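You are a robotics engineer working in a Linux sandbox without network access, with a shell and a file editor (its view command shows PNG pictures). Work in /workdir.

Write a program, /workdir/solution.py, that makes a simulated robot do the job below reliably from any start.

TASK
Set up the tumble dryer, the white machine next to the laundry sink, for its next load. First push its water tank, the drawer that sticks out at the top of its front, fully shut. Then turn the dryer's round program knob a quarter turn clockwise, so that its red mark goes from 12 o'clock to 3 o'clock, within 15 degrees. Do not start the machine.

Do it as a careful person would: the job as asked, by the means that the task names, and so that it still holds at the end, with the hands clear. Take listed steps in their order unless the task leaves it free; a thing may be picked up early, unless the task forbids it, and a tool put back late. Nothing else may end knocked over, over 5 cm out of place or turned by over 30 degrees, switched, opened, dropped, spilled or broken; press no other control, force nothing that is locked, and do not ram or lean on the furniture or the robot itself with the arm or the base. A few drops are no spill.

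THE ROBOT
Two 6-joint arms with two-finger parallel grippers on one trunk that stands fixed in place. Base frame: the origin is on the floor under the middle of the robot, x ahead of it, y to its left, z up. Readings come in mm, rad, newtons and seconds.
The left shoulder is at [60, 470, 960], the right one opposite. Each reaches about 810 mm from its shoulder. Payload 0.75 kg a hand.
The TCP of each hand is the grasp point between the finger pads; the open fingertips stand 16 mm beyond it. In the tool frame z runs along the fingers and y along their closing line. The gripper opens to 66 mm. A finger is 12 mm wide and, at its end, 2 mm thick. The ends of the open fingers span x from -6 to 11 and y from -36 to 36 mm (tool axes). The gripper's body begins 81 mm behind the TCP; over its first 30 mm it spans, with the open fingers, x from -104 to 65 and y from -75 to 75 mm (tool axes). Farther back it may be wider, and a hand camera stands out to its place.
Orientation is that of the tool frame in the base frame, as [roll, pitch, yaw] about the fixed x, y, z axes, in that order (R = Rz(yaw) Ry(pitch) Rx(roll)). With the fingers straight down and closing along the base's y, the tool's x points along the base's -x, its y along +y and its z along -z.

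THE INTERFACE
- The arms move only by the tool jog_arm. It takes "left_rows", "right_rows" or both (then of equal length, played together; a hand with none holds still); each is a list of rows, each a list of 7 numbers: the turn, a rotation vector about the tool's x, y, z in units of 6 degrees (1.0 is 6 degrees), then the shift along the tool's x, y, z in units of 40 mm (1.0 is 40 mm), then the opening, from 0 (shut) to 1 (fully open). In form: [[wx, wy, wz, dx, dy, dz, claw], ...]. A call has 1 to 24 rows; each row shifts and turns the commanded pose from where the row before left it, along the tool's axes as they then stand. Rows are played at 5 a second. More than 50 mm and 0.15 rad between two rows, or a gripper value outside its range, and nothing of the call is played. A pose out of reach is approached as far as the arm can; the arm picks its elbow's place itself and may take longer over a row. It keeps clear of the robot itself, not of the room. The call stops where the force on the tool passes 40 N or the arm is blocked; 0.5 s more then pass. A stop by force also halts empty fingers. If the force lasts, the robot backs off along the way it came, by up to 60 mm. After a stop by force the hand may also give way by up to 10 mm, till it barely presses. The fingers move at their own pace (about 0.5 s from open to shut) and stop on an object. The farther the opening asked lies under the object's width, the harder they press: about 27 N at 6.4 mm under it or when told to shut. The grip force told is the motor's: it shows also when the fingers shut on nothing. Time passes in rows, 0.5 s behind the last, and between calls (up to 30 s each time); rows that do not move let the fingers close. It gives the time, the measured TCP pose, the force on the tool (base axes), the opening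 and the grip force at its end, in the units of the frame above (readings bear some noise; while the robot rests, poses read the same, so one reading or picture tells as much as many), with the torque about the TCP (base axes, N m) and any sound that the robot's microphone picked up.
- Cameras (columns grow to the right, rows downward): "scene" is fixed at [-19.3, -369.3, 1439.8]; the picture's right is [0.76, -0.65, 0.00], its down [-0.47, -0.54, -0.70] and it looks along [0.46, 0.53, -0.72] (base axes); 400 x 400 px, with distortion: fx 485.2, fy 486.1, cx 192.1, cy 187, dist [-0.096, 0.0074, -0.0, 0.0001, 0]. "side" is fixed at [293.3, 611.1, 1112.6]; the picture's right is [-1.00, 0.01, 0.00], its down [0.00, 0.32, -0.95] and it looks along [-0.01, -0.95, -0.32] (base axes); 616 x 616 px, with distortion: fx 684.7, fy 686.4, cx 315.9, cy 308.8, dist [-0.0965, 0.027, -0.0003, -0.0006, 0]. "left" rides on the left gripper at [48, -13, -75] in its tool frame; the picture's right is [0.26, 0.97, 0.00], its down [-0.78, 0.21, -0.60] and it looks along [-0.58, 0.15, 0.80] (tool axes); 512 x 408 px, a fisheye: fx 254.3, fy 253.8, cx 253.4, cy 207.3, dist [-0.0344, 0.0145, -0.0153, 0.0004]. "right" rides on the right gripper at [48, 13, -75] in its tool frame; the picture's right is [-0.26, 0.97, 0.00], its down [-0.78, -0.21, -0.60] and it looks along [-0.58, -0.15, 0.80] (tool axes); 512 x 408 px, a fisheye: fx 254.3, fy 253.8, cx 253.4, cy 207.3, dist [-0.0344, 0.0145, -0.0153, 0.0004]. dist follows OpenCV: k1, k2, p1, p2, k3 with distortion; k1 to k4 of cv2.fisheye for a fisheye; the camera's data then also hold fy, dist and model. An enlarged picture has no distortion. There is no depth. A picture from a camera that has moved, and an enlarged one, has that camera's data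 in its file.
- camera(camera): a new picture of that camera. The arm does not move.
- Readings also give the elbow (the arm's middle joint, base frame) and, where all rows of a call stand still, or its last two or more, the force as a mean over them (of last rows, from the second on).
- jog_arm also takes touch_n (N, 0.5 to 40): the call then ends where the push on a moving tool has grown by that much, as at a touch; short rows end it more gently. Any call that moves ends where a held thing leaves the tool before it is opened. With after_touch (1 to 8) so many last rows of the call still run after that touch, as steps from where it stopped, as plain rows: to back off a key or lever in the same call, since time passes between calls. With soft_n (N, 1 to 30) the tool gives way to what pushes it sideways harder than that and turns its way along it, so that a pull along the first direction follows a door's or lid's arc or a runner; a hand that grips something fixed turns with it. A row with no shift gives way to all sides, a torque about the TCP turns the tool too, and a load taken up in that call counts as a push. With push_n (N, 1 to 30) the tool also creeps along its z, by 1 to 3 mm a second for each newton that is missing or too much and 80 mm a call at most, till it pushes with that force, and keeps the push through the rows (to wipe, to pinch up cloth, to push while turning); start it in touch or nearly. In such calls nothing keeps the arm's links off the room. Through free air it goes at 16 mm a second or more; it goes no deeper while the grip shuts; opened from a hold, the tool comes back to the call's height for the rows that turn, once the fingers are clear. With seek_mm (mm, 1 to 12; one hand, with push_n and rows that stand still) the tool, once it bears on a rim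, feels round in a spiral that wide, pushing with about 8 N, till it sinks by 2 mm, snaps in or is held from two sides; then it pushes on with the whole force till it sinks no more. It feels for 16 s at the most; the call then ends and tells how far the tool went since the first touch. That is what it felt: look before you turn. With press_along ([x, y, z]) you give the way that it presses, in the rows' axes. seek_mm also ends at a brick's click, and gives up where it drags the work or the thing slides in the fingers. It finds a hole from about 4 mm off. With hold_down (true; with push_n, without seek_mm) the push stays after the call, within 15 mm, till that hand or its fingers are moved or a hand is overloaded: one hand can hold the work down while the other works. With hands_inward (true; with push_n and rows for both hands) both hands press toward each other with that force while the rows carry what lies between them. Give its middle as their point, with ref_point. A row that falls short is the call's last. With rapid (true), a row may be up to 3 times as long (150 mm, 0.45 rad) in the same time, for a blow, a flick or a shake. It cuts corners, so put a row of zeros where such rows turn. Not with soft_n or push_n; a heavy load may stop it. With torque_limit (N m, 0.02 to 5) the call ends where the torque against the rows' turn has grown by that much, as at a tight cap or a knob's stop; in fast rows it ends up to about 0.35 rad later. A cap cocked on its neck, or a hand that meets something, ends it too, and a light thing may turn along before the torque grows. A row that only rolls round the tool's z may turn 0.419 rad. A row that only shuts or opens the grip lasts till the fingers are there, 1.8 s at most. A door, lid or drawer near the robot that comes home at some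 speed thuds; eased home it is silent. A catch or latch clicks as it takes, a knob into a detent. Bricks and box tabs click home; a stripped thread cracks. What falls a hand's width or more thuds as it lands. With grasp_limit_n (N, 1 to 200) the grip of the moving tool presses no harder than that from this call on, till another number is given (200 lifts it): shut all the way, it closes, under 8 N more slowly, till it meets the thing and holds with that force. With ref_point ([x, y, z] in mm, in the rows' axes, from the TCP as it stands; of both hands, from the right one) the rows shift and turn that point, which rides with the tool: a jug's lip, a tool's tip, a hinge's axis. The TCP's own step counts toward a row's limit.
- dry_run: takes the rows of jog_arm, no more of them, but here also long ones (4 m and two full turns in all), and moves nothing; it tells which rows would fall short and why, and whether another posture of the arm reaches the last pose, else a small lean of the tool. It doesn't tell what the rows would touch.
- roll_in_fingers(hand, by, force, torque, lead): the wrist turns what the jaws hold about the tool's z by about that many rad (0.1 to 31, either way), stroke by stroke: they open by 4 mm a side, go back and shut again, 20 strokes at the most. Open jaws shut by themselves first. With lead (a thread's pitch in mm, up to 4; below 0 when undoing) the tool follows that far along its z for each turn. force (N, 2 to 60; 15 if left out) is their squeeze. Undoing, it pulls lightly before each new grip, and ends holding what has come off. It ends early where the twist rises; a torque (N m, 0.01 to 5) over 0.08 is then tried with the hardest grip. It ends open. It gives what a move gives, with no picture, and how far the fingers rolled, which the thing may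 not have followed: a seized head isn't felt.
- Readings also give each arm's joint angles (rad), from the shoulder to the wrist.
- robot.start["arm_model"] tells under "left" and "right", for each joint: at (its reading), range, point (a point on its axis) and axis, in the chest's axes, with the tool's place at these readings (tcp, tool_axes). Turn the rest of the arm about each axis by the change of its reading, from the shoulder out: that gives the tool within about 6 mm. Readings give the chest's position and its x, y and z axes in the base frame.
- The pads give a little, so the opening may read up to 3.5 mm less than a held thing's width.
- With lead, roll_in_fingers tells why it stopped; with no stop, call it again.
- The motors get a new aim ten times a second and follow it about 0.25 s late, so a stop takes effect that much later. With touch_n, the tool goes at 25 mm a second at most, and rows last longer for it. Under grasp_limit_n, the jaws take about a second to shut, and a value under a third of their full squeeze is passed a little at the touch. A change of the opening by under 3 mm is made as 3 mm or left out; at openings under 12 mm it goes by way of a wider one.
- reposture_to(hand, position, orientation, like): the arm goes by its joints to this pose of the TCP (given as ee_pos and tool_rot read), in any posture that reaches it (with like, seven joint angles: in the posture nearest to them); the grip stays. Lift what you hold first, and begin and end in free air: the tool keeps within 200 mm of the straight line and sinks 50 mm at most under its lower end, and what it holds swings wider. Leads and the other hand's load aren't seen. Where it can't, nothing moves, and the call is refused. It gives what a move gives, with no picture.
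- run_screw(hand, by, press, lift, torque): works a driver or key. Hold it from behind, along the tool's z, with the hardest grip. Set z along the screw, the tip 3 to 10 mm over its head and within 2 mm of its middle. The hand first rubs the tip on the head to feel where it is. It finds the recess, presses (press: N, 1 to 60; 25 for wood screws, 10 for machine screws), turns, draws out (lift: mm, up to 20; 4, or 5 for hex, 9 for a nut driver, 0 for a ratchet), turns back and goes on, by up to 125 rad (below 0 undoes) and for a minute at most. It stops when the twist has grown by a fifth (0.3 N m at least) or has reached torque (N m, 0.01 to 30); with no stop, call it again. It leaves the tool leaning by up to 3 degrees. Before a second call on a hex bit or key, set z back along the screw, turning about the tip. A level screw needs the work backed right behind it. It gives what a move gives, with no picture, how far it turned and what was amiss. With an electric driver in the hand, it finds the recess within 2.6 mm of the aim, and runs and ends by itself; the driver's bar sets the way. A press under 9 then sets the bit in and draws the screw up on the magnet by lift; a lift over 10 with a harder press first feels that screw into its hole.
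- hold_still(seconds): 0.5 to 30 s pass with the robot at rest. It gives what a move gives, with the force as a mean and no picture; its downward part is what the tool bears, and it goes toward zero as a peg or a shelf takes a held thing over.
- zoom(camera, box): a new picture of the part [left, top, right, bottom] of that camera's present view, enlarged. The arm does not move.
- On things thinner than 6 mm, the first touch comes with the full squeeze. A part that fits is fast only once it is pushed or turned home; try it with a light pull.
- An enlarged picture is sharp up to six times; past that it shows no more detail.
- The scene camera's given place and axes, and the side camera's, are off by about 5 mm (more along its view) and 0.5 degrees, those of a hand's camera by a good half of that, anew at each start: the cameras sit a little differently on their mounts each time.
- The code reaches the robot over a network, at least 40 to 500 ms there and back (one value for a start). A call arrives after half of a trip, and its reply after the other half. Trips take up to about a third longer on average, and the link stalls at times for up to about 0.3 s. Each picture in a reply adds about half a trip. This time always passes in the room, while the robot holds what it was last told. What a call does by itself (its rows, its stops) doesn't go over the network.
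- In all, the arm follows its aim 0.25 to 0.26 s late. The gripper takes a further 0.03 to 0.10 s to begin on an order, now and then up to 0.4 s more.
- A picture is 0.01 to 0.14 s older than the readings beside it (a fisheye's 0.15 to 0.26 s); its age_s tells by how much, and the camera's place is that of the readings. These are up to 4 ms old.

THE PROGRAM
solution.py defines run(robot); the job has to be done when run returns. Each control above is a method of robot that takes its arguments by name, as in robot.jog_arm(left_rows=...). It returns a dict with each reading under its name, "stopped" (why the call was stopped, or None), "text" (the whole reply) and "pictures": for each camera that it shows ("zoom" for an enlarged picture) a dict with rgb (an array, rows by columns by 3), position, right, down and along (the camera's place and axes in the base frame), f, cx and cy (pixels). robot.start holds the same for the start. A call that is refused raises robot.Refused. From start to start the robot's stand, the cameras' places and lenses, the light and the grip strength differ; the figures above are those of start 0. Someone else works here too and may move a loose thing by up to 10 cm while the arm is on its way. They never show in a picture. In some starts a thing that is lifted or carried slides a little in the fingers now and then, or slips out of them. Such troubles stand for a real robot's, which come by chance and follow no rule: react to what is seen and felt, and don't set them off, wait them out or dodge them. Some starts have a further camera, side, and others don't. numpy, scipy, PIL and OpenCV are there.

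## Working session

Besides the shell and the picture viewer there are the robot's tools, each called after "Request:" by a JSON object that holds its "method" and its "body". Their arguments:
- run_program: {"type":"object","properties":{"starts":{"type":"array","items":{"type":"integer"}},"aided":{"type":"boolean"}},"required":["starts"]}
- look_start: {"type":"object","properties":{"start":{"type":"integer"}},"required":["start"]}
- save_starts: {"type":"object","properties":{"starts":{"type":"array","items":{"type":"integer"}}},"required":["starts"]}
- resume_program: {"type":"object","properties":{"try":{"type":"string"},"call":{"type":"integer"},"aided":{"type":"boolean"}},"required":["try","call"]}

Start 0 reads:
time: 0.0
left_ee_pos: [337.7, 105.5, 988.8]
left_tool_rot: [3.131, -0.009, -3.142]
left_contact_force: [-0.7, -0.4, 0.5]
left_moment: [0.01, -0.04, -0.01]
left_opening: 66.0
left_grip_force: 0.0
left_joint angles: [0.92, 0.365, 0.0, 1.307, 0.0, 1.484, 0.918]
left_elbow: [159.0, 341.0, 1218.9]
right_ee_pos: [359.6, -213.3, 962.2]
right_tool_rot: [-3.133, -0.007, -3.14]
right_contact_force: [0.8, 0.2, 0.4]
right_moment: [-0.07, 0.03, -0.01]
right_opening: 66.0
right_grip_force: 0.0
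right_joint angles: [0.709, 0.168, 0.0, 1.688, -0.002, 1.299, 0.707]
right_elbow: [143.0, -399.0, 1246.1]
chest position: [-0.1, 0.1, 960.1]
chest axes: [[1.0, 0.0003, 0.0], [-0.0003, 1.0, 0.0], [0.0, 0.0, 1.0]]
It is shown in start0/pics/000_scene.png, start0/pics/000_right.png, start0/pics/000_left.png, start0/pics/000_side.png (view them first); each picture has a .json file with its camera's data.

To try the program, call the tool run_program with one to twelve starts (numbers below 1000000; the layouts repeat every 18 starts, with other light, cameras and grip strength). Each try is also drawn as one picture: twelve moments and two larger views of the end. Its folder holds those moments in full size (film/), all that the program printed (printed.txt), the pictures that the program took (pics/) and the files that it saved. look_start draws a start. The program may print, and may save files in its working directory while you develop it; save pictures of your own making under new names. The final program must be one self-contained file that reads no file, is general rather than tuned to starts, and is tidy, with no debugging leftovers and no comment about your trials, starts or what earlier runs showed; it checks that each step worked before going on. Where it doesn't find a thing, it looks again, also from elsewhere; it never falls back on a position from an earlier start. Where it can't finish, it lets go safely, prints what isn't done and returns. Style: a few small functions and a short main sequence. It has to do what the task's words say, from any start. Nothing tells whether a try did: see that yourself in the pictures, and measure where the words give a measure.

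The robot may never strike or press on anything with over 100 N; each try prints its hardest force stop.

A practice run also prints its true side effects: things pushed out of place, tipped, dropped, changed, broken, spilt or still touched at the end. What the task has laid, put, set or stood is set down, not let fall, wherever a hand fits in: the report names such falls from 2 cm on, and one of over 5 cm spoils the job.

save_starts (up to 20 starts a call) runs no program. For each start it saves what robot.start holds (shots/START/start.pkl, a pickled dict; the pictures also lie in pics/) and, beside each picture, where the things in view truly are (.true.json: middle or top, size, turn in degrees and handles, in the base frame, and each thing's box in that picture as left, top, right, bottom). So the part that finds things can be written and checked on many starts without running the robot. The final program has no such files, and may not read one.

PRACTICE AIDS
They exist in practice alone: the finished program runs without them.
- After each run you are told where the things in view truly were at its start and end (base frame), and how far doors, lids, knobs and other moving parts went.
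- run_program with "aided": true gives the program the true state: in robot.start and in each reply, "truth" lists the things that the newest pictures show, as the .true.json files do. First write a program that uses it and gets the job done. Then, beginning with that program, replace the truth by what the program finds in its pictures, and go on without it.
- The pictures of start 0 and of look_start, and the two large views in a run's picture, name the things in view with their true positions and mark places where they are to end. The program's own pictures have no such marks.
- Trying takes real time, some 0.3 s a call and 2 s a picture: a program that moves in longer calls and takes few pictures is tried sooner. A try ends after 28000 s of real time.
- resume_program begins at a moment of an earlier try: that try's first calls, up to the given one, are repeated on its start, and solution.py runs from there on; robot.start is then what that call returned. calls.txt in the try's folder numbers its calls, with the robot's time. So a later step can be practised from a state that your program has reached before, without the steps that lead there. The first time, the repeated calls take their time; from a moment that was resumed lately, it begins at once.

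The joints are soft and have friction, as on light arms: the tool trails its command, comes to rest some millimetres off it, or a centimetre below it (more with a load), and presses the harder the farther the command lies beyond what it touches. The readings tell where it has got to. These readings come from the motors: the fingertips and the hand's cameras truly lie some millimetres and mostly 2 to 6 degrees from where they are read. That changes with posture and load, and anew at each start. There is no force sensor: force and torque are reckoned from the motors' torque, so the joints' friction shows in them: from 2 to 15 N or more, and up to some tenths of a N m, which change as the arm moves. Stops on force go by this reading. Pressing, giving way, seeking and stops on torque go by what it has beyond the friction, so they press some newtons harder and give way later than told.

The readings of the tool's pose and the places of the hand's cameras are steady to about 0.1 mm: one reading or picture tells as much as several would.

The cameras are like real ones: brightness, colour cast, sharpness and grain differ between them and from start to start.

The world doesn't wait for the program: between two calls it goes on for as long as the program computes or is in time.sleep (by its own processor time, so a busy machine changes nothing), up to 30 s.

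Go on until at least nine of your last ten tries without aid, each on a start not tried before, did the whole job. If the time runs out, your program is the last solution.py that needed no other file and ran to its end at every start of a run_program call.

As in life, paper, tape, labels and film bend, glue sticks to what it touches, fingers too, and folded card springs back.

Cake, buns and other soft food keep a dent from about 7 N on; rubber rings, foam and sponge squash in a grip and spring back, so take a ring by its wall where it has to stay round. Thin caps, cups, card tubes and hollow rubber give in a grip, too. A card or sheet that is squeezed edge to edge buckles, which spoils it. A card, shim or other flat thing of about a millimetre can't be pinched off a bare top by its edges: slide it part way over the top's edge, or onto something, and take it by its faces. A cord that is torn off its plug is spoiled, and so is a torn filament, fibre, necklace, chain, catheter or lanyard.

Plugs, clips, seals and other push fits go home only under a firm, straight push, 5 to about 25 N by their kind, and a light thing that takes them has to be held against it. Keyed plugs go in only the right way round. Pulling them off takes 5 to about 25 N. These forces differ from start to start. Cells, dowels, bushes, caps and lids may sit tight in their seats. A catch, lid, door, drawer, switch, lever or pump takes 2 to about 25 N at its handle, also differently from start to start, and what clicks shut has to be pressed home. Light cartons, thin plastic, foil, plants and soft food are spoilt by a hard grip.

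```bash
cd /workdir; ls -laR . | head -60; cat start0/pics/*.json; nproc; python3 -c "import cv2, scipy, numpy; print(cv2.__version__, scipy.__version__, numpy.__version__)"
```

```text
.:
total 16
drwxr-xr-x  4 agent agent 4096 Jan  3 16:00 .
drwxr-xr-x 22 root  root  4096 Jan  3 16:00 ..
drwxr-xr-x  2 agent agent 4096 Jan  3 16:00 pics
drwxr-xr-x  3 agent agent 4096 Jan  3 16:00 start0

./pics:
total 8
drwxr-xr-x 2 agent agent 4096 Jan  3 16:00 .
drwxr-xr-x 4 agent agent 4096 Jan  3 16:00 ..

./start0:
total 12
drwxr-xr-x 3 agent agent 4096 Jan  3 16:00 .
drwxr-xr-x 4 agent agent 4096 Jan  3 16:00 ..
drwxr-xr-x 2 agent agent 4096 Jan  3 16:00 pics

./start0/pics:
total 1328
drwxr-xr-x 2 agent agent   4096 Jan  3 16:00 .
drwxr-xr-x 3 agent agent   4096 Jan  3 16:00 ..
-rw-r--r-- 1 agent agent    269 Jan  1  1970 000_left.json
-rw-r--r-- 1 agent agent 319268 Jan  1  1970 000_left.png
-rw-r--r-- 1 agent agent    276 Jan  1  1970 000_right.json
-rw-r--r-- 1 agent agent 312356 Jan  1  1970 000_right.png
-rw-r--r-- 1 agent agent    272 Jan  1  1970 000_scene.json
-rw-r--r-- 1 agent agent 246479 Jan  1  1970 000_scene.png
-rw-r--r-- 1 agent agent    272 Jan  1  1970 000_side.json
-rw-r--r-- 1 agent agent 446857 Jan  1  1970 000_side.png
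{"position": [289.6, 92.0, 1063.5], "right": [-0.2582, 0.966, 0.0125], "down": [0.78, 0.2008, 0.5927], "along": [0.5701, 0.1627, -0.8053], "f": 254.3, "cx": 253.4, "cy": 207.3, "fy": 253.8, "dist": [-0.0344, 0.0145, -0.0153, 0.0004], "model": "fisheye", "age_s": 0.218}{"position": [311.1, -199.6, 1037.7], "right": [0.2513, 0.9679, -0.0097], "down": [0.7806, -0.1968, 0.5933], "along": [0.5723, -0.1567, -0.8049], "f": 254.3, "cx": 253.4, "cy": 207.3, "fy": 253.8, "dist": [-0.0344, 0.0145, -0.0153, 0.0004], "model": "fisheye", "age_s": 0.229}{"position": [-19.3, -369.3, 1439.8], "right": [0.7569, -0.6535, 0.0], "down": [-0.4684, -0.5426, -0.6973], "along": [0.4557, 0.5278, -0.7168], "f": 485.2, "cx": 192.1, "cy": 187.0, "fy": 486.1, "dist": [-0.096, 0.0074, -0.0, 0.0001, 0], "model": "radial", "age_s": 0.049}{"position": [293.3, 611.1, 1112.6], "right": [-1.0, 0.0069, 0.0], "down": [0.0022, 0.3178, -0.9482], "along": [-0.0065, -0.9481, -0.3178], "f": 684.7, "cx": 315.9, "cy": 308.8, "fy": 686.4, "dist": [-0.0965, 0.027, -0.0003, -0.0006, 0], "model": "radial", "age_s": 0.085}2
4.12.0 1.16.1 2.3.5
```

View /workdir/start0/pics/000_scene.png

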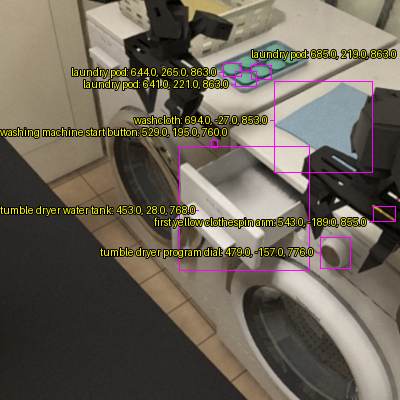

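View /workdir/start0/pics/000_right.png

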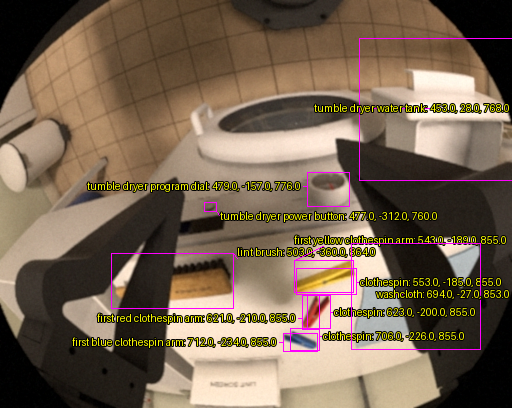

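View /workdir/start0/pics/000_left.png

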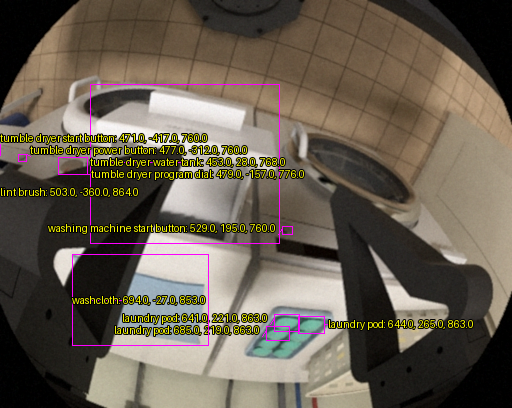

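View /workdir/start0/pics/000_side.png

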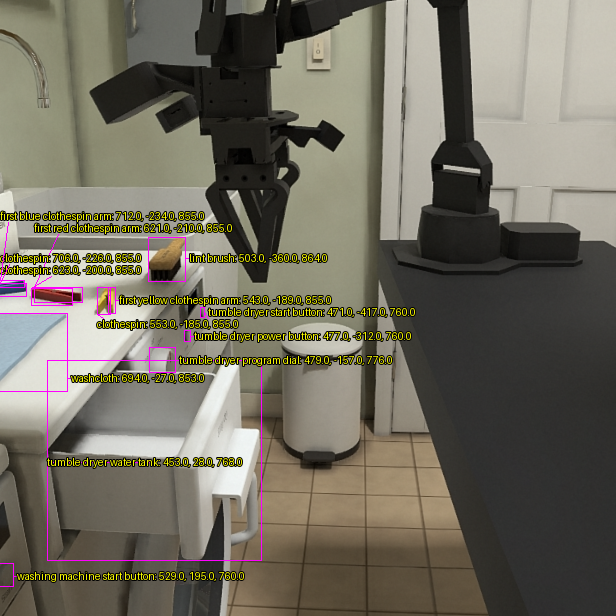

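Request:
{"method": "save_starts", "body": {"starts": [0,1,2,3,4,5,6,7,8,9,10,11,12,13,14,15,16,17]}}

```text
shots/0: start.pkl, pics/000_scene.true.json, pics/000_right.true.json, pics/000_left.true.json, pics/000_side.true.json
shots/1: start.pkl, pics/000_scene.true.json, pics/000_right.true.json, pics/000_left.true.json, pics/000_side.true.json
shots/2: start.pkl, pics/000_scene.true.json, pics/000_right.true.json, pics/000_left.true.json, pics/000_side.true.json
shots/3: start.pkl, pics/000_scene.true.json, pics/000_right.true.json, pics/000_left.true.json, pics/000_side.true.json
shots/4: start.pkl, pics/000_scene.true.json, pics/000_right.true.json, pics/000_left.true.json, pics/000_side.true.json
shots/5: start.pkl, pics/000_scene.true.json, pics/000_right.true.json, pics/000_left.true.json, pics/000_side.true.json
shots/6: start.pkl, pics/000_scene.true.json, pics/000_right.true.json, pics/000_left.true.json, pics/000_side.true.json
shots/7: start.pkl, pics/000_scene.true.json, pics/000_right.true.json, pics/000_left.true.json, pics/000_side.true.json
shots/8: start.pkl, pics/000_scene.true.json, pics/000_right.true.json, pics/000_left.true.json, pics/000_side.true.json
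shots/9: start.pkl, pics/000_scene.true.json, pics/000_right.true.json, pics/000_left.true.json, pics/000_side.true.json
shots/10: start.pkl, pics/000_scene.true.json, pics/000_right.true.json, pics/000_left.true.json, pics/000_side.true.json
shots/11: start.pkl, pics/000_scene.true.json, pics/000_right.true.json, pics/000_left.true.json, pics/000_side.true.json
shots/12: start.pkl, pics/000_scene.true.json, pics/000_right.true.json, pics/000_left.true.json, pics/000_side.true.json
shots/13: start.pkl, pics/000_scene.true.json, pics/000_right.true.json, pics/000_left.true.json, pics/000_side.true.json
shots/14: start.pkl, pics/000_scene.true.json, pics/000_right.true.json, pics/000_left.true.json, pics/000_side.true.json
shots/15: start.pkl, pics/000_scene.true.json, pics/000_right.true.json, pics/000_left.true.json, pics/000_side.true.json
shots/16: start.pkl, pics/000_scene.true.json, pics/000_right.true.json, pics/000_left.true.json, pics/000_side.true.json
shots/17: start.pkl, pics/000_scene.true.json, pics/000_right.true.json, pics/000_left.true.json, pics/000_side.true.json
```

```bash
cd /workdir; ls shots/0 shots/0/pics; cat shots/0/pics/000_scene.true.json; echo; cat shots/0/pics/000_right.true.json; echo; python3 -c "
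import pickle
s=pickle.load(open('shots/0/start.pkl','rb'))
for k,v in s.items():
    if k=='pictures':
        for c,p in v.items(): print(c,{a:(b if a!='rgb' else b.shape) for a,b in p.items()})
    else: print(k,v)
"
```

```text
shots/0:
pics
start.pkl

shots/0/pics:
000_left.json
000_left.png
000_left.true.json
000_right.json
000_right.png
000_right.true.json
000_scene.json
000_scene.png
000_scene.true.json
000_side.json
000_side.png
000_side.true.json
{"time_s": 0.0, "things": [{"name": "tumble dryer water tank", "centre": [453.0, 28.0, 768.0], "handles": [[357.0, 36.0, 751.0]], "moves": "slides", "axis": [-1.0, 0.06, 0.0], "now": 120.0, "shut_open": [0.0, 200.0], "box": [179, 146, 309, 270]}, {"name": "tumble dryer program dial", "centre": [479.0, -157.0, 776.0], "handles": [[477.0, -157.0, 776.0]], "moves": "turns", "axis": [1.0, -0.06, 0.0], "pivot": [489.0, -158.0, 776.0], "now": -0.0, "shut_open": [0.0, 315.0], "box": [320, 237, 350, 268]}, {"name": "lint brush", "centre": [503.0, -360.0, 864.0], "size": [152.0, 34.0, 28.0], "yaw": -90.0, "tilt": 0, "foot_top_z": [850.0, 878.0]}, {"name": "first yellow clothespin arm", "centre": [543.0, -189.0, 855.0], "moves": "turns", "axis": [0.0, 0.0, -1.0], "pivot": [548.0, -186.0, 855.0], "now": -0.0, "shut_open": [0.0, 19.0], "box": [373, 206, 395, 221]}, {"name": "clothespin", "centre": [553.0, -185.0, 855.0], "size": [9.0, 72.0, 11.0], "yaw": 11.0, "tilt": 0, "foot_top_z": [850.0, 861.0]}, {"name": "tumble dryer power button", "centre": [477.0, -312.0, 760.0], "handles": [[475.0, -312.0, 760.0]], "moves": "slides", "axis": [1.0, -0.06, 0.0], "now": -0.0, "shut_open": [0.0, 2.0]}, {"name": "first red clothespin arm", "centre": [621.0, -210.0, 855.0], "moves": "turns", "axis": [0.0, 0.0, -1.0], "pivot": [621.0, -205.0,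 855.0], "now": -0.0, "shut_open": [0.0, 19.0]}, {"name": "clothespin", "centre": [623.0, -200.0, 855.0], "size": [9.0, 72.0, 11.0], "yaw": 66.0, "tilt": 0, "foot_top_z": [850.0, 861.0]}, {"name": "tumble dryer start button", "centre": [471.0, -417.0, 760.0], "handles": [[469.0, -417.0, 760.0]], "moves": "slides", "axis": [1.0, -0.06, 0.0], "now": -0.0, "shut_open": [0.0, 2.0]}, {"name": "washing machine start button", "centre": [529.0, 195.0, 760.0], "handles": [[527.0, 196.0, 760.0]], "moves": "slides", "axis": [1.0, -0.06, 0.0], "now": -0.0, "shut_open": [0.0, 2.0], "box": [211, 140, 217, 147]}, {"name": "laundry pod", "centre": [641.0, 221.0, 863.0], "size": [38.0, 38.0, 18.0], "yaw": -94.0, "tilt": 0, "foot_top_z": [854.0, 872.0], "box": [235, 71, 256, 86]}, {"name": "clothespin", "centre": [706.0, -226.0, 855.0], "size": [9.0, 72.0, 11.0], "yaw": 121.0, "tilt": 0, "foot_top_z": [850.0, 861.0]}, {"name": "first blue clothespin arm", "centre": [712.0, -234.0, 855.0], "moves": "turns", "axis": [0.0, 0.0, -1.0], "pivot": [708.0, -231.0, 855.0], "now": -0.0, "shut_open": [0.0, 19.0]}, {"name": "laundry pod", "centre": [644.0, 265.0, 863.0], "size": [38.0, 38.0, 18.0], "yaw": -102.0, "tilt": 0, "foot_top_z": [854.0, 872.0], "box": [223, 63, 241, 76]}, {"name": "laundry pod", "centre": [685.0, 219.0, 863.0], "size": [38.0, 38.0, 18.0], "yaw": -102.0, "tilt": 0, "foot_top_z": [854.0, 872.0], "box": [251, 65, 271, 79]}, {"name": "washcloth", "centre": [694.0, -27.0, 853.0], "corners": [[799.0, 85.0, 853.0], [579.0, 83.0, 853.0], [582.0, -135.0, 853.0], [802.0, -133.0, 853.0]], "top_z": 855.0, "own_corners": [[579.0, 83.0, 853.0], [582.0, -135.0, 853.0], [802.0, -133.0, 853.0], [799.0, 85.0, 853.0]], "lies_open": 1.0, "box": [274, 81, 372, 172]}]}
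{"time_s": 0.0, "things": [{"name": "tumble dryer water tank", "centre": [453.0, 28.0, 768.0], "handles": [[357.0, 36.0, 751.0]], "moves": "slides", "axis": [-1.0, 0.06, 0.0], "now": 120.0, "shut_open": [0.0, 200.0], "box": [359, 38, 524, 180]}, {"name": "tumble dryer program dial", "centre": [479.0, -157.0, 776.0], "handles": [[477.0, -157.0, 776.0]], "moves": "turns", "axis": [1.0, -0.06, 0.0], "pivot": [489.0, -158.0, 776.0], "now": -0.0, "shut_open": [0.0, 315.0], "box": [307, 172, 349, 206]}, {"name": "lint brush", "centre": [503.0, -360.0, 864.0], "size": [152.0, 34.0, 28.0], "yaw": -90.0, "tilt": 0, "foot_top_z": [850.0, 878.0], "box": [111, 253, 233, 308]}, {"name": "first yellow clothespin arm", "centre": [543.0, -189.0, 855.0], "moves": "turns", "axis": [0.0, 0.0, -1.0], "pivot": [548.0, -186.0, 855.0], "now": -0.0, "shut_open": [0.0, 19.0], "box": [294, 260, 353, 292]}, {"name": "clothespin", "centre": [553.0, -185.0, 855.0], "size": [9.0, 72.0, 11.0], "yaw": 11.0, "tilt": 0, "foot_top_z": [850.0, 861.0], "box": [296, 268, 356, 294]}, {"name": "tumble dryer power button", "centre": [477.0, -312.0, 760.0], "handles": [[475.0, -312.0, 760.0]], "moves": "slides", "axis": [1.0, -0.06, 0.0], "now": -0.0, "shut_open": [0.0, 2.0], "box": [204, 202, 216, 211]}, {"name": "first red clothespin arm", "centre": [621.0, -210.0, 855.0], "moves": "turns", "axis": [0.0, 0.0, -1.0], "pivot": [621.0, -205.0, 855.0], "now": -0.0, "shut_open": [0.0, 19.0], "box": [302, 295, 319, 329]}, {"name": "clothespin", "centre": [623.0, -200.0, 855.0], "size": [9.0, 72.0, 11.0], "yaw": 66.0, "tilt": 0, "foot_top_z": [850.0, 861.0], "box": [307, 295, 330, 328]}, {"name": "tumble dryer start button", "centre": [471.0, -417.0, 760.0], "handles": [[469.0, -417.0, 760.0]], "moves": "slides", "axis":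 [1.0, -0.06, 0.0], "now": -0.0, "shut_open": [0.0, 2.0]}, {"name": "washing machine start button", "centre": [529.0, 195.0, 760.0], "handles": [[527.0, 196.0, 760.0]], "moves": "slides", "axis": [1.0, -0.06, 0.0], "now": -0.0, "shut_open": [0.0, 2.0]}, {"name": "laundry pod", "centre": [641.0, 221.0, 863.0], "size": [38.0, 38.0, 18.0], "yaw": -94.0, "tilt": 0, "foot_top_z": [854.0, 872.0]}, {"name": "clothespin", "centre": [706.0, -226.0, 855.0], "size": [9.0, 72.0, 11.0], "yaw": 121.0, "tilt": 0, "foot_top_z": [850.0, 861.0], "box": [290, 328, 319, 350]}, {"name": "first blue clothespin arm", "centre": [712.0, -234.0, 855.0], "moves": "turns", "axis": [0.0, 0.0, -1.0], "pivot": [708.0, -231.0, 855.0], "now": -0.0, "shut_open": [0.0, 19.0], "box": [283, 333, 317, 351]}, {"name": "laundry pod", "centre": [644.0, 265.0, 863.0], "size": [38.0, 38.0, 18.0], "yaw": -102.0, "tilt": 0, "foot_top_z": [854.0, 872.0]}, {"name": "laundry pod", "centre": [685.0, 219.0, 863.0], "size": [38.0, 38.0, 18.0], "yaw": -102.0, "tilt": 0, "foot_top_z": [854.0, 872.0]}, {"name": "washcloth", "centre": [694.0, -27.0, 853.0], "corners": [[799.0, 85.0, 853.0], [579.0, 83.0, 853.0], [582.0, -135.0, 853.0], [802.0, -133.0, 853.0]], "top_z": 855.0, "own_corners": [[579.0, 83.0, 853.0], [582.0, -135.0, 853.0], [802.0, -133.0, 853.0], [799.0, 85.0, 853.0]], "lies_open": 1.0, "box": [351, 243, 480, 349]}]}
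stopped None
text time: 0.0
left_ee_pos: [337.7, 105.5, 988.8]
left_tool_rot: [3.131, -0.009, -3.142]
left_contact_force: [-0.7, -0.4, 0.5]
left_moment: [0.01, -0.04, -0.01]
left_opening: 66.0
left_grip_force: 0.0
left_joint angles: [0.92, 0.365, 0.0, 1.307, 0.0, 1.484, 0.918]
left_elbow: [159.0, 341.0, 1218.9]
right_ee_pos: [359.6, -213.3, 962.2]
right_tool_rot: [-3.133, -0.007, -3.14]
right_contact_force: [0.8, 0.2, 0.4]
right_moment: [-0.07, 0.03, -0.01]
right_opening: 66.0
right_grip_force: 0.0
right_joint angles: [0.709, 0.168, 0.0, 1.688, -0.002, 1.299, 0.707]
right_elbow: [143.0, -399.0, 1246.1]
chest position: [-0.1, 0.1, 960.1]
chest axes: [[1.0, 0.0003, 0.0], [-0.0003, 1.0, 0.0], [0.0, 0.0, 1.0]]
time 0.0
left_ee_pos [337.7, 105.5, 988.8]
left_tool_rot [3.131, -0.009, -3.142]
left_contact_force [-0.7, -0.4, 0.5]
left_moment [0.01, -0.04, -0.01]
left_opening 66.0
left_grip_force 0.0
left_joint angles [0.92, 0.365, 0.0, 1.307, 0.0, 1.484, 0.918]
left_elbow [159.0, 341.0, 1218.9]
right_ee_pos [359.6, -213.3, 962.2]
right_tool_rot [-3.133, -0.007, -3.14]
right_contact_force [0.8, 0.2, 0.4]
right_moment [-0.07, 0.03, -0.01]
right_opening 66.0
right_grip_force 0.0
right_joint angles [0.709, 0.168, 0.0, 1.688, -0.002, 1.299, 0.707]
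right_elbow [143.0, -399.0, 1246.1]
chest position [-0.1, 0.1, 960.1]
chest axes [[1.0, 0.0003, 0.0], [-0.0003, 1.0, 0.0], [0.0, 0.0, 1.0]]
scene {'position': array([ -19.3, -369.3, 1439.8]), 'right': array([ 0.7569, -0.6535,  0.    ]), 'down': array([-0.4684, -0.5426, -0.6973]), 'along': array([ 0.4557,  0.5278, -0.7168]), 'f': 485.2, 'cx': 192.1, 'cy': 187.0, 'fy': 486.1, 'dist': array([-0.096 ,  0.0074, -0.    ,  0.0001,  0.    ]), 'model': 'radial', 'age_s': 0.049, 'rgb': (400, 400, 3)}
right {'position': array([ 311.1, -199.6, 1037.7]), 'right': array([ 0.2513,  0.9679, -0.0097]), 'down': array([ 0.7806, -0.1968,  0.5933]), 'along': array([ 0.5723, -0.1567, -0.8049]), 'f': 254.3, 'cx': 253.4, 'cy': 207.3, 'fy': 253.8, 'dist': array([-0.0344,  0.0145, -0.0153,  0.0004]), 'model': 'fisheye', 'age_s': 0.229, 'rgb': (408, 512, 3)}
left {'position': array([ 289.6,   92. , 1063.5]), 'right': array([-0.2582,  0.966 ,  0.0125]), 'down': array([0.78  , 0.2008, 0.5927]), 'along': array([ 0.5701,  0.1627, -0.8053]), 'f': 254.3, 'cx': 253.4, 'cy': 207.3, 'fy': 253.8, 'dist': array([-0.0344,  0.0145, -0.0153,  0.0004]), 'model': 'fisheye', 'age_s': 0.218, 'rgb': (408, 512, 3)}
side {'position': array([ 293.3,  611.1, 1112.6]), 'right': array([-1.    ,  0.0069,  0.    ]), 'down': array([ 0.0022,  0.3178, -0.9482]), 'along': array([-0.0065, -0.9481, -0.3178]), 'f': 684.7, 'cx': 315.9, 'cy': 308.8, 'fy': 686.4, 'dist': array([-0.0965,  0.027 , -0.0003, -0.0006,  0.    ]), 'model': 'radial', 'age_s': 0.085, 'rgb': (616, 616, 3)}
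arm_model {'left': {'at': [0.91961, 0.3653, 0.0, 1.30708, 0.00052, 1.48353, 0.91874], 'range': [[-3.05433, 3.05433], [-1.81514, 1.22173], [0.0, 0.0], [0.03491, 3.10669], [-3.05433, 3.05433], [-1.8326, 2.19911], [-3.05433, 3.05433]], 'point': [[60.0, 470.0, -48.0], [60.0, 470.0, 0.0], [60.0, 470.0, 0.0], [158.7, 340.5, 258.9], [279.3, 182.3, 238.7], [339.6, 103.1, 228.5], [338.6, 104.3, 123.8]], 'axis': [[0.0, 0.0, -1.0], [0.7954, 0.6061, 0.0], [0.0, 0.0, 0.0], [0.7954, 0.6061, 0.0], [-0.603, 0.7913, 0.1014], [0.7953, 0.6062, -0.0004], [0.009, -0.0111, 0.9999]], 'slides': [False, False, False, False, False, False, False], 'tcp': [337.8, 105.4, 28.8], 'tool_axes': [[-1.0, 0.0, 0.0082], [0.0001, 0.9999, 0.0111], [-0.0082, 0.0111, -0.9999]]}, 'right': {'at': [0.70895, 0.16668, 0.0, 1.68773, -0.0014, 1.29818, 0.70651], 'range': [[-3.05433, 3.05433], [-1.81514, 1.22173], [0.0, 0.0], [0.03491, 3.10669], [-3.05433, 3.05433], [-1.8326, 2.19911], [-3.05433, 3.05433]], 'point': [[60.0, -470.0, -48.1], [60.0, -470.0, 0.0], [60.0, -470.0, 0.0], [142.4, -399.4, 286.0], [288.1, -274.3, 230.0], [361.0, -211.8, 202.0], [360.2, -212.7, 97.2]], 'axis': [[0.0, 0.0, 1.0], [-0.6511, 0.759, 0.0], [0.0, 0.0, 0.0], [-0.6511, 0.759, 0.0], [0.7287, 0.625, -0.28], [-0.6514, 0.7588, -0.0014], [-0.0076, -0.0083, -0.9999]], 'slides': [False, False, False, False, False, False, False], 'tcp': [359.5, -213.5, 2.2], 'tool_axes': [[-1.0, -0.0021, 0.0068], [-0.0022, 1.0, -0.0083], [-0.0068, -0.0083, -0.9999]]}}
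```

```bash
cd /workdir; cat > summ.py <<'E'
import pickle, json, glob, sys, numpy as np
for s in sorted(int(p.split('/')[1]) for p in glob.glob('shots/*')):
    st=pickle.load(open(f'shots/{s}/start.pkl','rb'))
    th={}
    for f in glob.glob(f'shots/{s}/pics/*.true.json'):
        for t in json.load(open(f))['things']: th[t['name']]=t
    T=th.get('tumble dryer water tank'); D=th.get('tumble dryer program dial')
    print(s, list(st['pictures']), 'tank',T['centre'],T['handles'],T['axis'],T['now'],T['shut_open'],'dial',D['centre'],D['pivot'],D['now'],D['shut_open'], [ (k[13:],v['centre']) for k,v in th.items() if 'dryer' in k and 'tank' not in k and 'dial' not in k])
    print('    ',st['left_ee_pos'],st['right_ee_pos'],st['pictures']['scene']['position'],st['pictures']['scene']['along'],st['pictures']['scene']['f'],st['pictures']['scene']['rgb'].shape,st['pictures']['right']['rgb'].shape,st['chest position'], st['arm_model']['left']['point'][0],st['arm_model']['right']['point'][0])
E
python3 summ.py
python3 -c "
import pickle,numpy as np,cv2
for cam in ['scene','right','left']:
  ims=[]
  for s in range(18):
    p=pickle.load(open(f'shots/{s}/start.pkl','rb'))['pictures'][cam]['rgb']
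    im=cv2.resize(p[:,:,::-1],(400,400) if cam=='scene' else (400,320)).copy(); cv2.putText(im,str(s),(5,25),0,0.8,(0,255,0),2); ims.append(im)
  cv2.imwrite(f'm_{cam}.png',np.vstack([np.hstack(ims[i*5:i*5+5]+[ims[0]*0]*(5-len(ims[i*5:i*5+5]))) for i in range(4)]))
"
```

```text
0 ['scene', 'right', 'left', 'side'] tank [453.0, 28.0, 768.0] [[357.0, 36.0, 751.0]] [-1.0, 0.06, 0.0] 120.0 [0.0, 200.0] dial [479.0, -157.0, 776.0] [489.0, -158.0, 776.0] -0.0 [0.0, 315.0] [('power button', [477.0, -312.0, 760.0]), ('start button', [471.0, -417.0, 760.0])]
     [337.7, 105.5, 988.8] [359.6, -213.3, 962.2] [ -19.3 -369.3 1439.8] [ 0.4557  0.5278 -0.7168] 485.2 (400, 400, 3) (408, 512, 3) [-0.1, 0.1, 960.1] [60.0, 470.0, -48.0] [60.0, -470.0, -48.1]
1 ['scene', 'right', 'left', 'side'] tank [431.0, 50.0, 768.0] [[335.0, 42.0, 751.0]] [-0.99, -0.1, 0.0] 120.0 [0.0, 200.0] dial [487.0, -129.0, 776.0] [497.0, -128.0, 776.0] -0.0 [0.0, 315.0] [('power button', [511.0, -282.0, 760.0]), ('start button', [521.0, -387.0, 760.0])]
     [336.0, 110.4, 980.0] [400.6, -188.0, 942.9] [ 358.1  844.2 1462.4] [-0.0913 -0.834  -0.5441] 510.9 (400, 400, 3) (408, 512, 3) [0.2, 0.1, 960.1] [60.0, 470.0, -48.0] [60.0, -470.0, -48.1]
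2 ['scene', 'right', 'left', 'side'] tank [432.0, 80.0, 768.0] [[336.0, 75.0, 751.0]] [-1.0, -0.07, 0.0] 120.0 [0.0, 200.0] dial [482.0, -100.0, 776.0] [492.0, -100.0, 776.0] -0.0 [0.0, 315.0] [('power button', [500.0, -254.0, 760.0]), ('start button', [508.0, -359.0, 760.0])]
     [401.2, 116.7, 961.0] [380.1, -173.8, 936.2] [ 664.8 -673.8 1646.4] [-0.3162  0.6285 -0.7106] 510.9 (400, 400, 3) (408, 512, 3) [-0.0, -0.0, 959.9] [60.0, 470.0, -48.0] [60.0, -470.0, -48.1]
3 ['scene', 'right', 'left', 'side'] tank [460.0, 55.0, 768.0] [[364.0, 54.0, 751.0]] [-1.0, -0.02, 0.0] 120.0 [0.0, 200.0] dial [501.0, -128.0, 776.0] [512.0, -127.0, 776.0] -0.0 [0.0, 315.0] [('power button', [513.0, -282.0, 760.0]), ('start button', [515.0, -387.0, 760.0])]
     [389.3, 153.1, 956.1] [375.9, -184.0, 1018.3] [ 586.8  369.1 1420.7] [-0.3244 -0.5745 -0.7515] 510.9 (400, 400, 3) (408, 512, 3) [0.1, 0.0, 960.0] [60.0, 470.0, -48.0] [60.0, -470.0, -48.1]
4 ['scene', 'right', 'left', 'side'] tank [441.0, 29.0, 768.0] [[344.0, 25.0, 751.0]] [-1.0, -0.05, 0.0] 120.0 [0.0, 200.0] dial [488.0, -152.0, 776.0] [498.0, -152.0, 776.0] -0.0 [0.0, 315.0] [('power button', [504.0, -307.0, 760.0]), ('start button', [509.0, -411.0, 760.0])]
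     [350.2, 53.5, 978.6] [379.5, -255.2, 942.9] [ -26.2  408.6 1296.9] [ 0.4621 -0.712  -0.5287] 510.9 (400, 400, 3) (408, 512, 3) [0.1, -0.0, 960.1] [60.0, 470.0, -48.1] [60.0, -470.0, -48.0]
5 ['scene', 'right', 'left', 'side'] tank [395.0, 61.0, 768.0] [[298.0, 62.0, 751.0]] [-1.0, 0.0, 0.0] 120.0 [0.0, 200.0] dial [432.0, -122.0, 776.0] [443.0, -122.0, 776.0] -0.0 [0.0, 315.0] [('power button', [440.0, -277.0, 760.0]), ('start button', [441.0, -382.0, 760.0])]
     [334.9, 115.6, 995.3] [364.3, -205.2, 993.4] [ 541.6 -356.4 1445.2] [-0.3361  0.5134 -0.7896] 491.2 (400, 400, 3) (408, 512, 3) [-0.0, -0.1, 960.0] [60.0, 470.0, -48.0] [60.0, -470.0, -48.1]
6 ['scene', 'right', 'left', 'side'] tank [456.0, 39.0, 768.0] [[360.0, 40.0, 751.0]] [-1.0, 0.0, 0.0] 120.0 [0.0, 200.0] dial [494.0, -144.0, 776.0] [505.0, -144.0, 776.0] -0.0 [0.0, 315.0] [('power button', [503.0, -299.0, 760.0]), ('start button', [503.0, -404.0, 760.0])]
     [347.3, 69.0, 970.0] [364.7, -204.1, 965.8] [ 578.2  370.1 1374.4] [-0.4014 -0.555  -0.7286] 468.9 (400, 400, 3) (408, 512, 3) [-0.2, 0.2, 960.1] [60.0, 470.0, -48.1] [60.0, -470.0, -48.0]
7 ['scene', 'right', 'left', 'side'] tank [430.0, -2.0, 768.0] [[334.0, 2.0, 751.0]] [-1.0, 0.02, 0.0] 120.0 [0.0, 200.0] dial [463.0, -186.0, 776.0] [474.0, -187.0, 776.0] -0.0 [0.0, 315.0] [('power button', [468.0, -342.0, 760.0]), ('start button', [465.0, -447.0, 760.0])]
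     [343.0, 87.0, 1003.7] [445.6, -298.4, 974.7] [ 221.2 -719.2 1255.2] [ 0.1143  0.8726 -0.4748] 480.7 (400, 400, 3) (408, 512, 3) [-0.1, 0.1, 960.0] [60.0, 470.0, -48.1] [60.0, -470.0, -48.0]
8 ['scene', 'right', 'left', 'side'] tank [395.0, 30.0, 768.0] [[299.0, 33.0, 751.0]] [-1.0, 0.02, 0.0] 120.0 [0.0, 200.0] dial [429.0, -154.0, 776.0] [439.0, -154.0, 776.0] -0.0 [0.0, 315.0] [('power button', [434.0, -309.0, 760.0]), ('start button', [432.0, -414.0, 760.0])]
     [347.0, 71.9, 995.3] [472.8, -292.0, 958.0] [ -42.1 -435.  1494.8] [ 0.3765  0.5686 -0.7314] 510.2 (400, 400, 3) (408, 512, 3) [-0.1, 0.0, 960.0] [60.0, 470.0, -48.1] [60.0, -470.0, -48.0]
9 ['scene', 'right', 'left', 'side'] tank [471.0, 35.0, 768.0] [[375.0, 44.0, 751.0]] [-1.0, 0.09, 0.0] 120.0 [0.0, 200.0] dial [492.0, -151.0, 776.0] [503.0, -152.0, 776.0] -0.0 [0.0, 315.0] [('power button', [487.0, -306.0, 760.0]), ('start button', [478.0, -411.0, 760.0])]
     [335.0, 113.3, 984.7] [451.3, -295.3, 925.7] [ -59.8 -398.5 1422.1] [ 0.5169  0.5516 -0.6546] 508.9 (400, 400, 3) (408, 512, 3) [0.0, -0.0, 960.0] [60.0, 470.0, -48.1] [60.0, -470.0, -48.0]
10 ['scene', 'right', 'left', 'side'] tank [428.0, 20.0, 768.0] [[332.0, 23.0, 751.0]] [-1.0, 0.01, 0.0] 120.0 [0.0, 200.0] dial [464.0, -164.0, 776.0] [474.0, -164.0, 776.0] -0.0 [0.0, 315.0] [('power button', [470.0, -319.0, 760.0]), ('start button', [469.0, -424.0, 760.0])]
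     [337.9, 105.3, 975.2] [356.6, -263.8, 991.2] [  95.4 -668.3 1240. ] [ 0.2639  0.8519 -0.4523] 510.9 (400, 400, 3) (408, 512, 3) [-0.0, -0.0, 960.0] [60.0, 470.0, -48.0] [60.0, -470.0, -48.1]
11 ['scene', 'right', 'left', 'side'] tank [432.0, 73.0, 768.0] [[336.0, 71.0, 751.0]] [-1.0, -0.04, 0.0] 120.0 [0.0, 200.0] dial [476.0, -109.0, 776.0] [487.0, -108.0, 776.0] -0.0 [0.0, 315.0] [('power button', [490.0, -263.0, 760.0]), ('start button', [494.0, -368.0, 760.0])]
     [398.1, 126.4, 920.8] [386.7, -157.1, 957.4] [ 173.7 -618.6 1247.1] [ 0.1547  0.8662 -0.4751] 509.7 (400, 400, 3) (408, 512, 3) [0.0, 0.3, 960.0] [60.0, 470.0, -48.0] [60.0, -470.0, -48.1]
12 ['scene', 'right', 'left', 'side'] tank [459.0, 26.0, 768.0] [[363.0, 38.0, 751.0]] [-0.99, 0.1, 0.0] 120.0 [0.0, 200.0] dial [477.0, -160.0, 776.0] [487.0, -161.0, 776.0] -0.0 [0.0, 315.0] [('power button', [469.0, -315.0, 760.0]), ('start button', [459.0, -419.0, 760.0])]
     [344.6, 81.1, 978.1] [373.0, -188.6, 992.7] [ 285.3 -942.2 1449.4] [ 0.0022  0.8501 -0.5267] 510.9 (400, 400, 3) (408, 512, 3) [0.0, 0.0, 960.2] [60.0, 470.0, -48.1] [60.0, -470.0, -48.0]
13 ['scene', 'right', 'left', 'side'] tank [397.0, -6.0, 768.0] [[301.0, -1.0, 751.0]] [-1.0, 0.03, 0.0] 120.0 [0.0, 200.0] dial [429.0, -190.0, 776.0] [439.0, -191.0, 776.0] -0.0 [0.0, 315.0] [('power button', [432.0, -345.0, 760.0]), ('start button', [428.0, -450.0, 760.0])]
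     [345.1, 78.3, 998.0] [462.5, -380.0, 952.2] [ -12.7  346.6 1413.4] [ 0.3838 -0.635  -0.6705] 510.9 (400, 400, 3) (408, 512, 3) [0.0, -0.0, 959.8] [60.0, 470.0, -48.1] [60.0, -470.0, -48.0]
14 ['scene', 'right', 'left', 'side'] tank [404.0, 94.0, 768.0] [[308.0, 86.0, 751.0]] [-1.0, -0.1, 0.0] 120.0 [0.0, 200.0] dial [460.0, -84.0, 776.0] [470.0, -83.0, 776.0] -0.0 [0.0, 315.0] [('power button', [483.0, -238.0, 760.0]), ('start button', [494.0, -342.0, 760.0])]
     [388.1, 156.1, 944.9] [368.5, -197.5, 999.1] [-105.   333.3 1372.8] [ 0.564  -0.5155 -0.6451] 472.7 (400, 400, 3) (408, 512, 3) [-0.2, -0.1, 960.1] [60.0, 470.0, -48.1] [60.0, -470.0, -48.0]
15 ['scene', 'right', 'left', 'side'] tank [427.0, -26.0, 768.0] [[332.0, -14.0, 751.0]] [-0.99, 0.1, 0.0] 120.0 [0.0, 200.0] dial [445.0, -212.0, 776.0] [456.0, -213.0, 776.0] -0.0 [0.0, 315.0] [('power button', [437.0, -367.0, 760.0]), ('start button', [426.0, -472.0, 760.0])]
     [353.4, 18.5, 968.8] [471.5, -335.6, 939.3] [  31.4  335.  1403.5] [ 0.331  -0.651  -0.6831] 510.9 (400, 400, 3) (408, 512, 3) [0.2, 0.0, 960.0] [60.0, 470.0, -48.1] [60.0, -470.0, -48.0]
16 ['scene', 'right', 'left', 'side'] tank [432.0, 47.0, 768.0] [[336.0, 50.0, 751.0]] [-1.0, 0.01, 0.0] 120.0 [0.0, 200.0] dial [468.0, -137.0, 776.0] [478.0, -137.0, 776.0] -0.0 [0.0, 315.0] [('power button', [474.0, -292.0, 760.0]), ('start button', [473.0, -397.0, 760.0])]
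     [333.0, 121.4, 1018.1] [365.8, -202.5, 969.3] [ -74.1  398.  1316.9] [ 0.5114 -0.6634 -0.5462] 510.9 (400, 400, 3) (408, 512, 3) [0.2, 0.1, 960.1] [60.0, 470.0, -48.0] [60.0, -470.0, -48.1]
17 ['scene', 'right', 'left', 'side'] tank [416.0, 17.0, 768.0] [[321.0, 27.0, 751.0]] [-1.0, 0.08, 0.0] 120.0 [0.0, 200.0] dial [438.0, -169.0, 776.0] [449.0, -170.0, 776.0] -0.0 [0.0, 315.0] [('power button', [434.0, -324.0, 760.0]), ('start button', [425.0, -429.0, 760.0])]
     [404.6, 103.3, 953.0] [449.4, -259.1, 971.2] [ -68.  -335.1 1487.4] [ 0.5046  0.3971 -0.7666] 403.4 (400, 400, 3) (408, 512, 3) [0.0, -0.1, 960.1] [60.0, 470.0, -48.1] [60.0, -470.0, -48.0]
```

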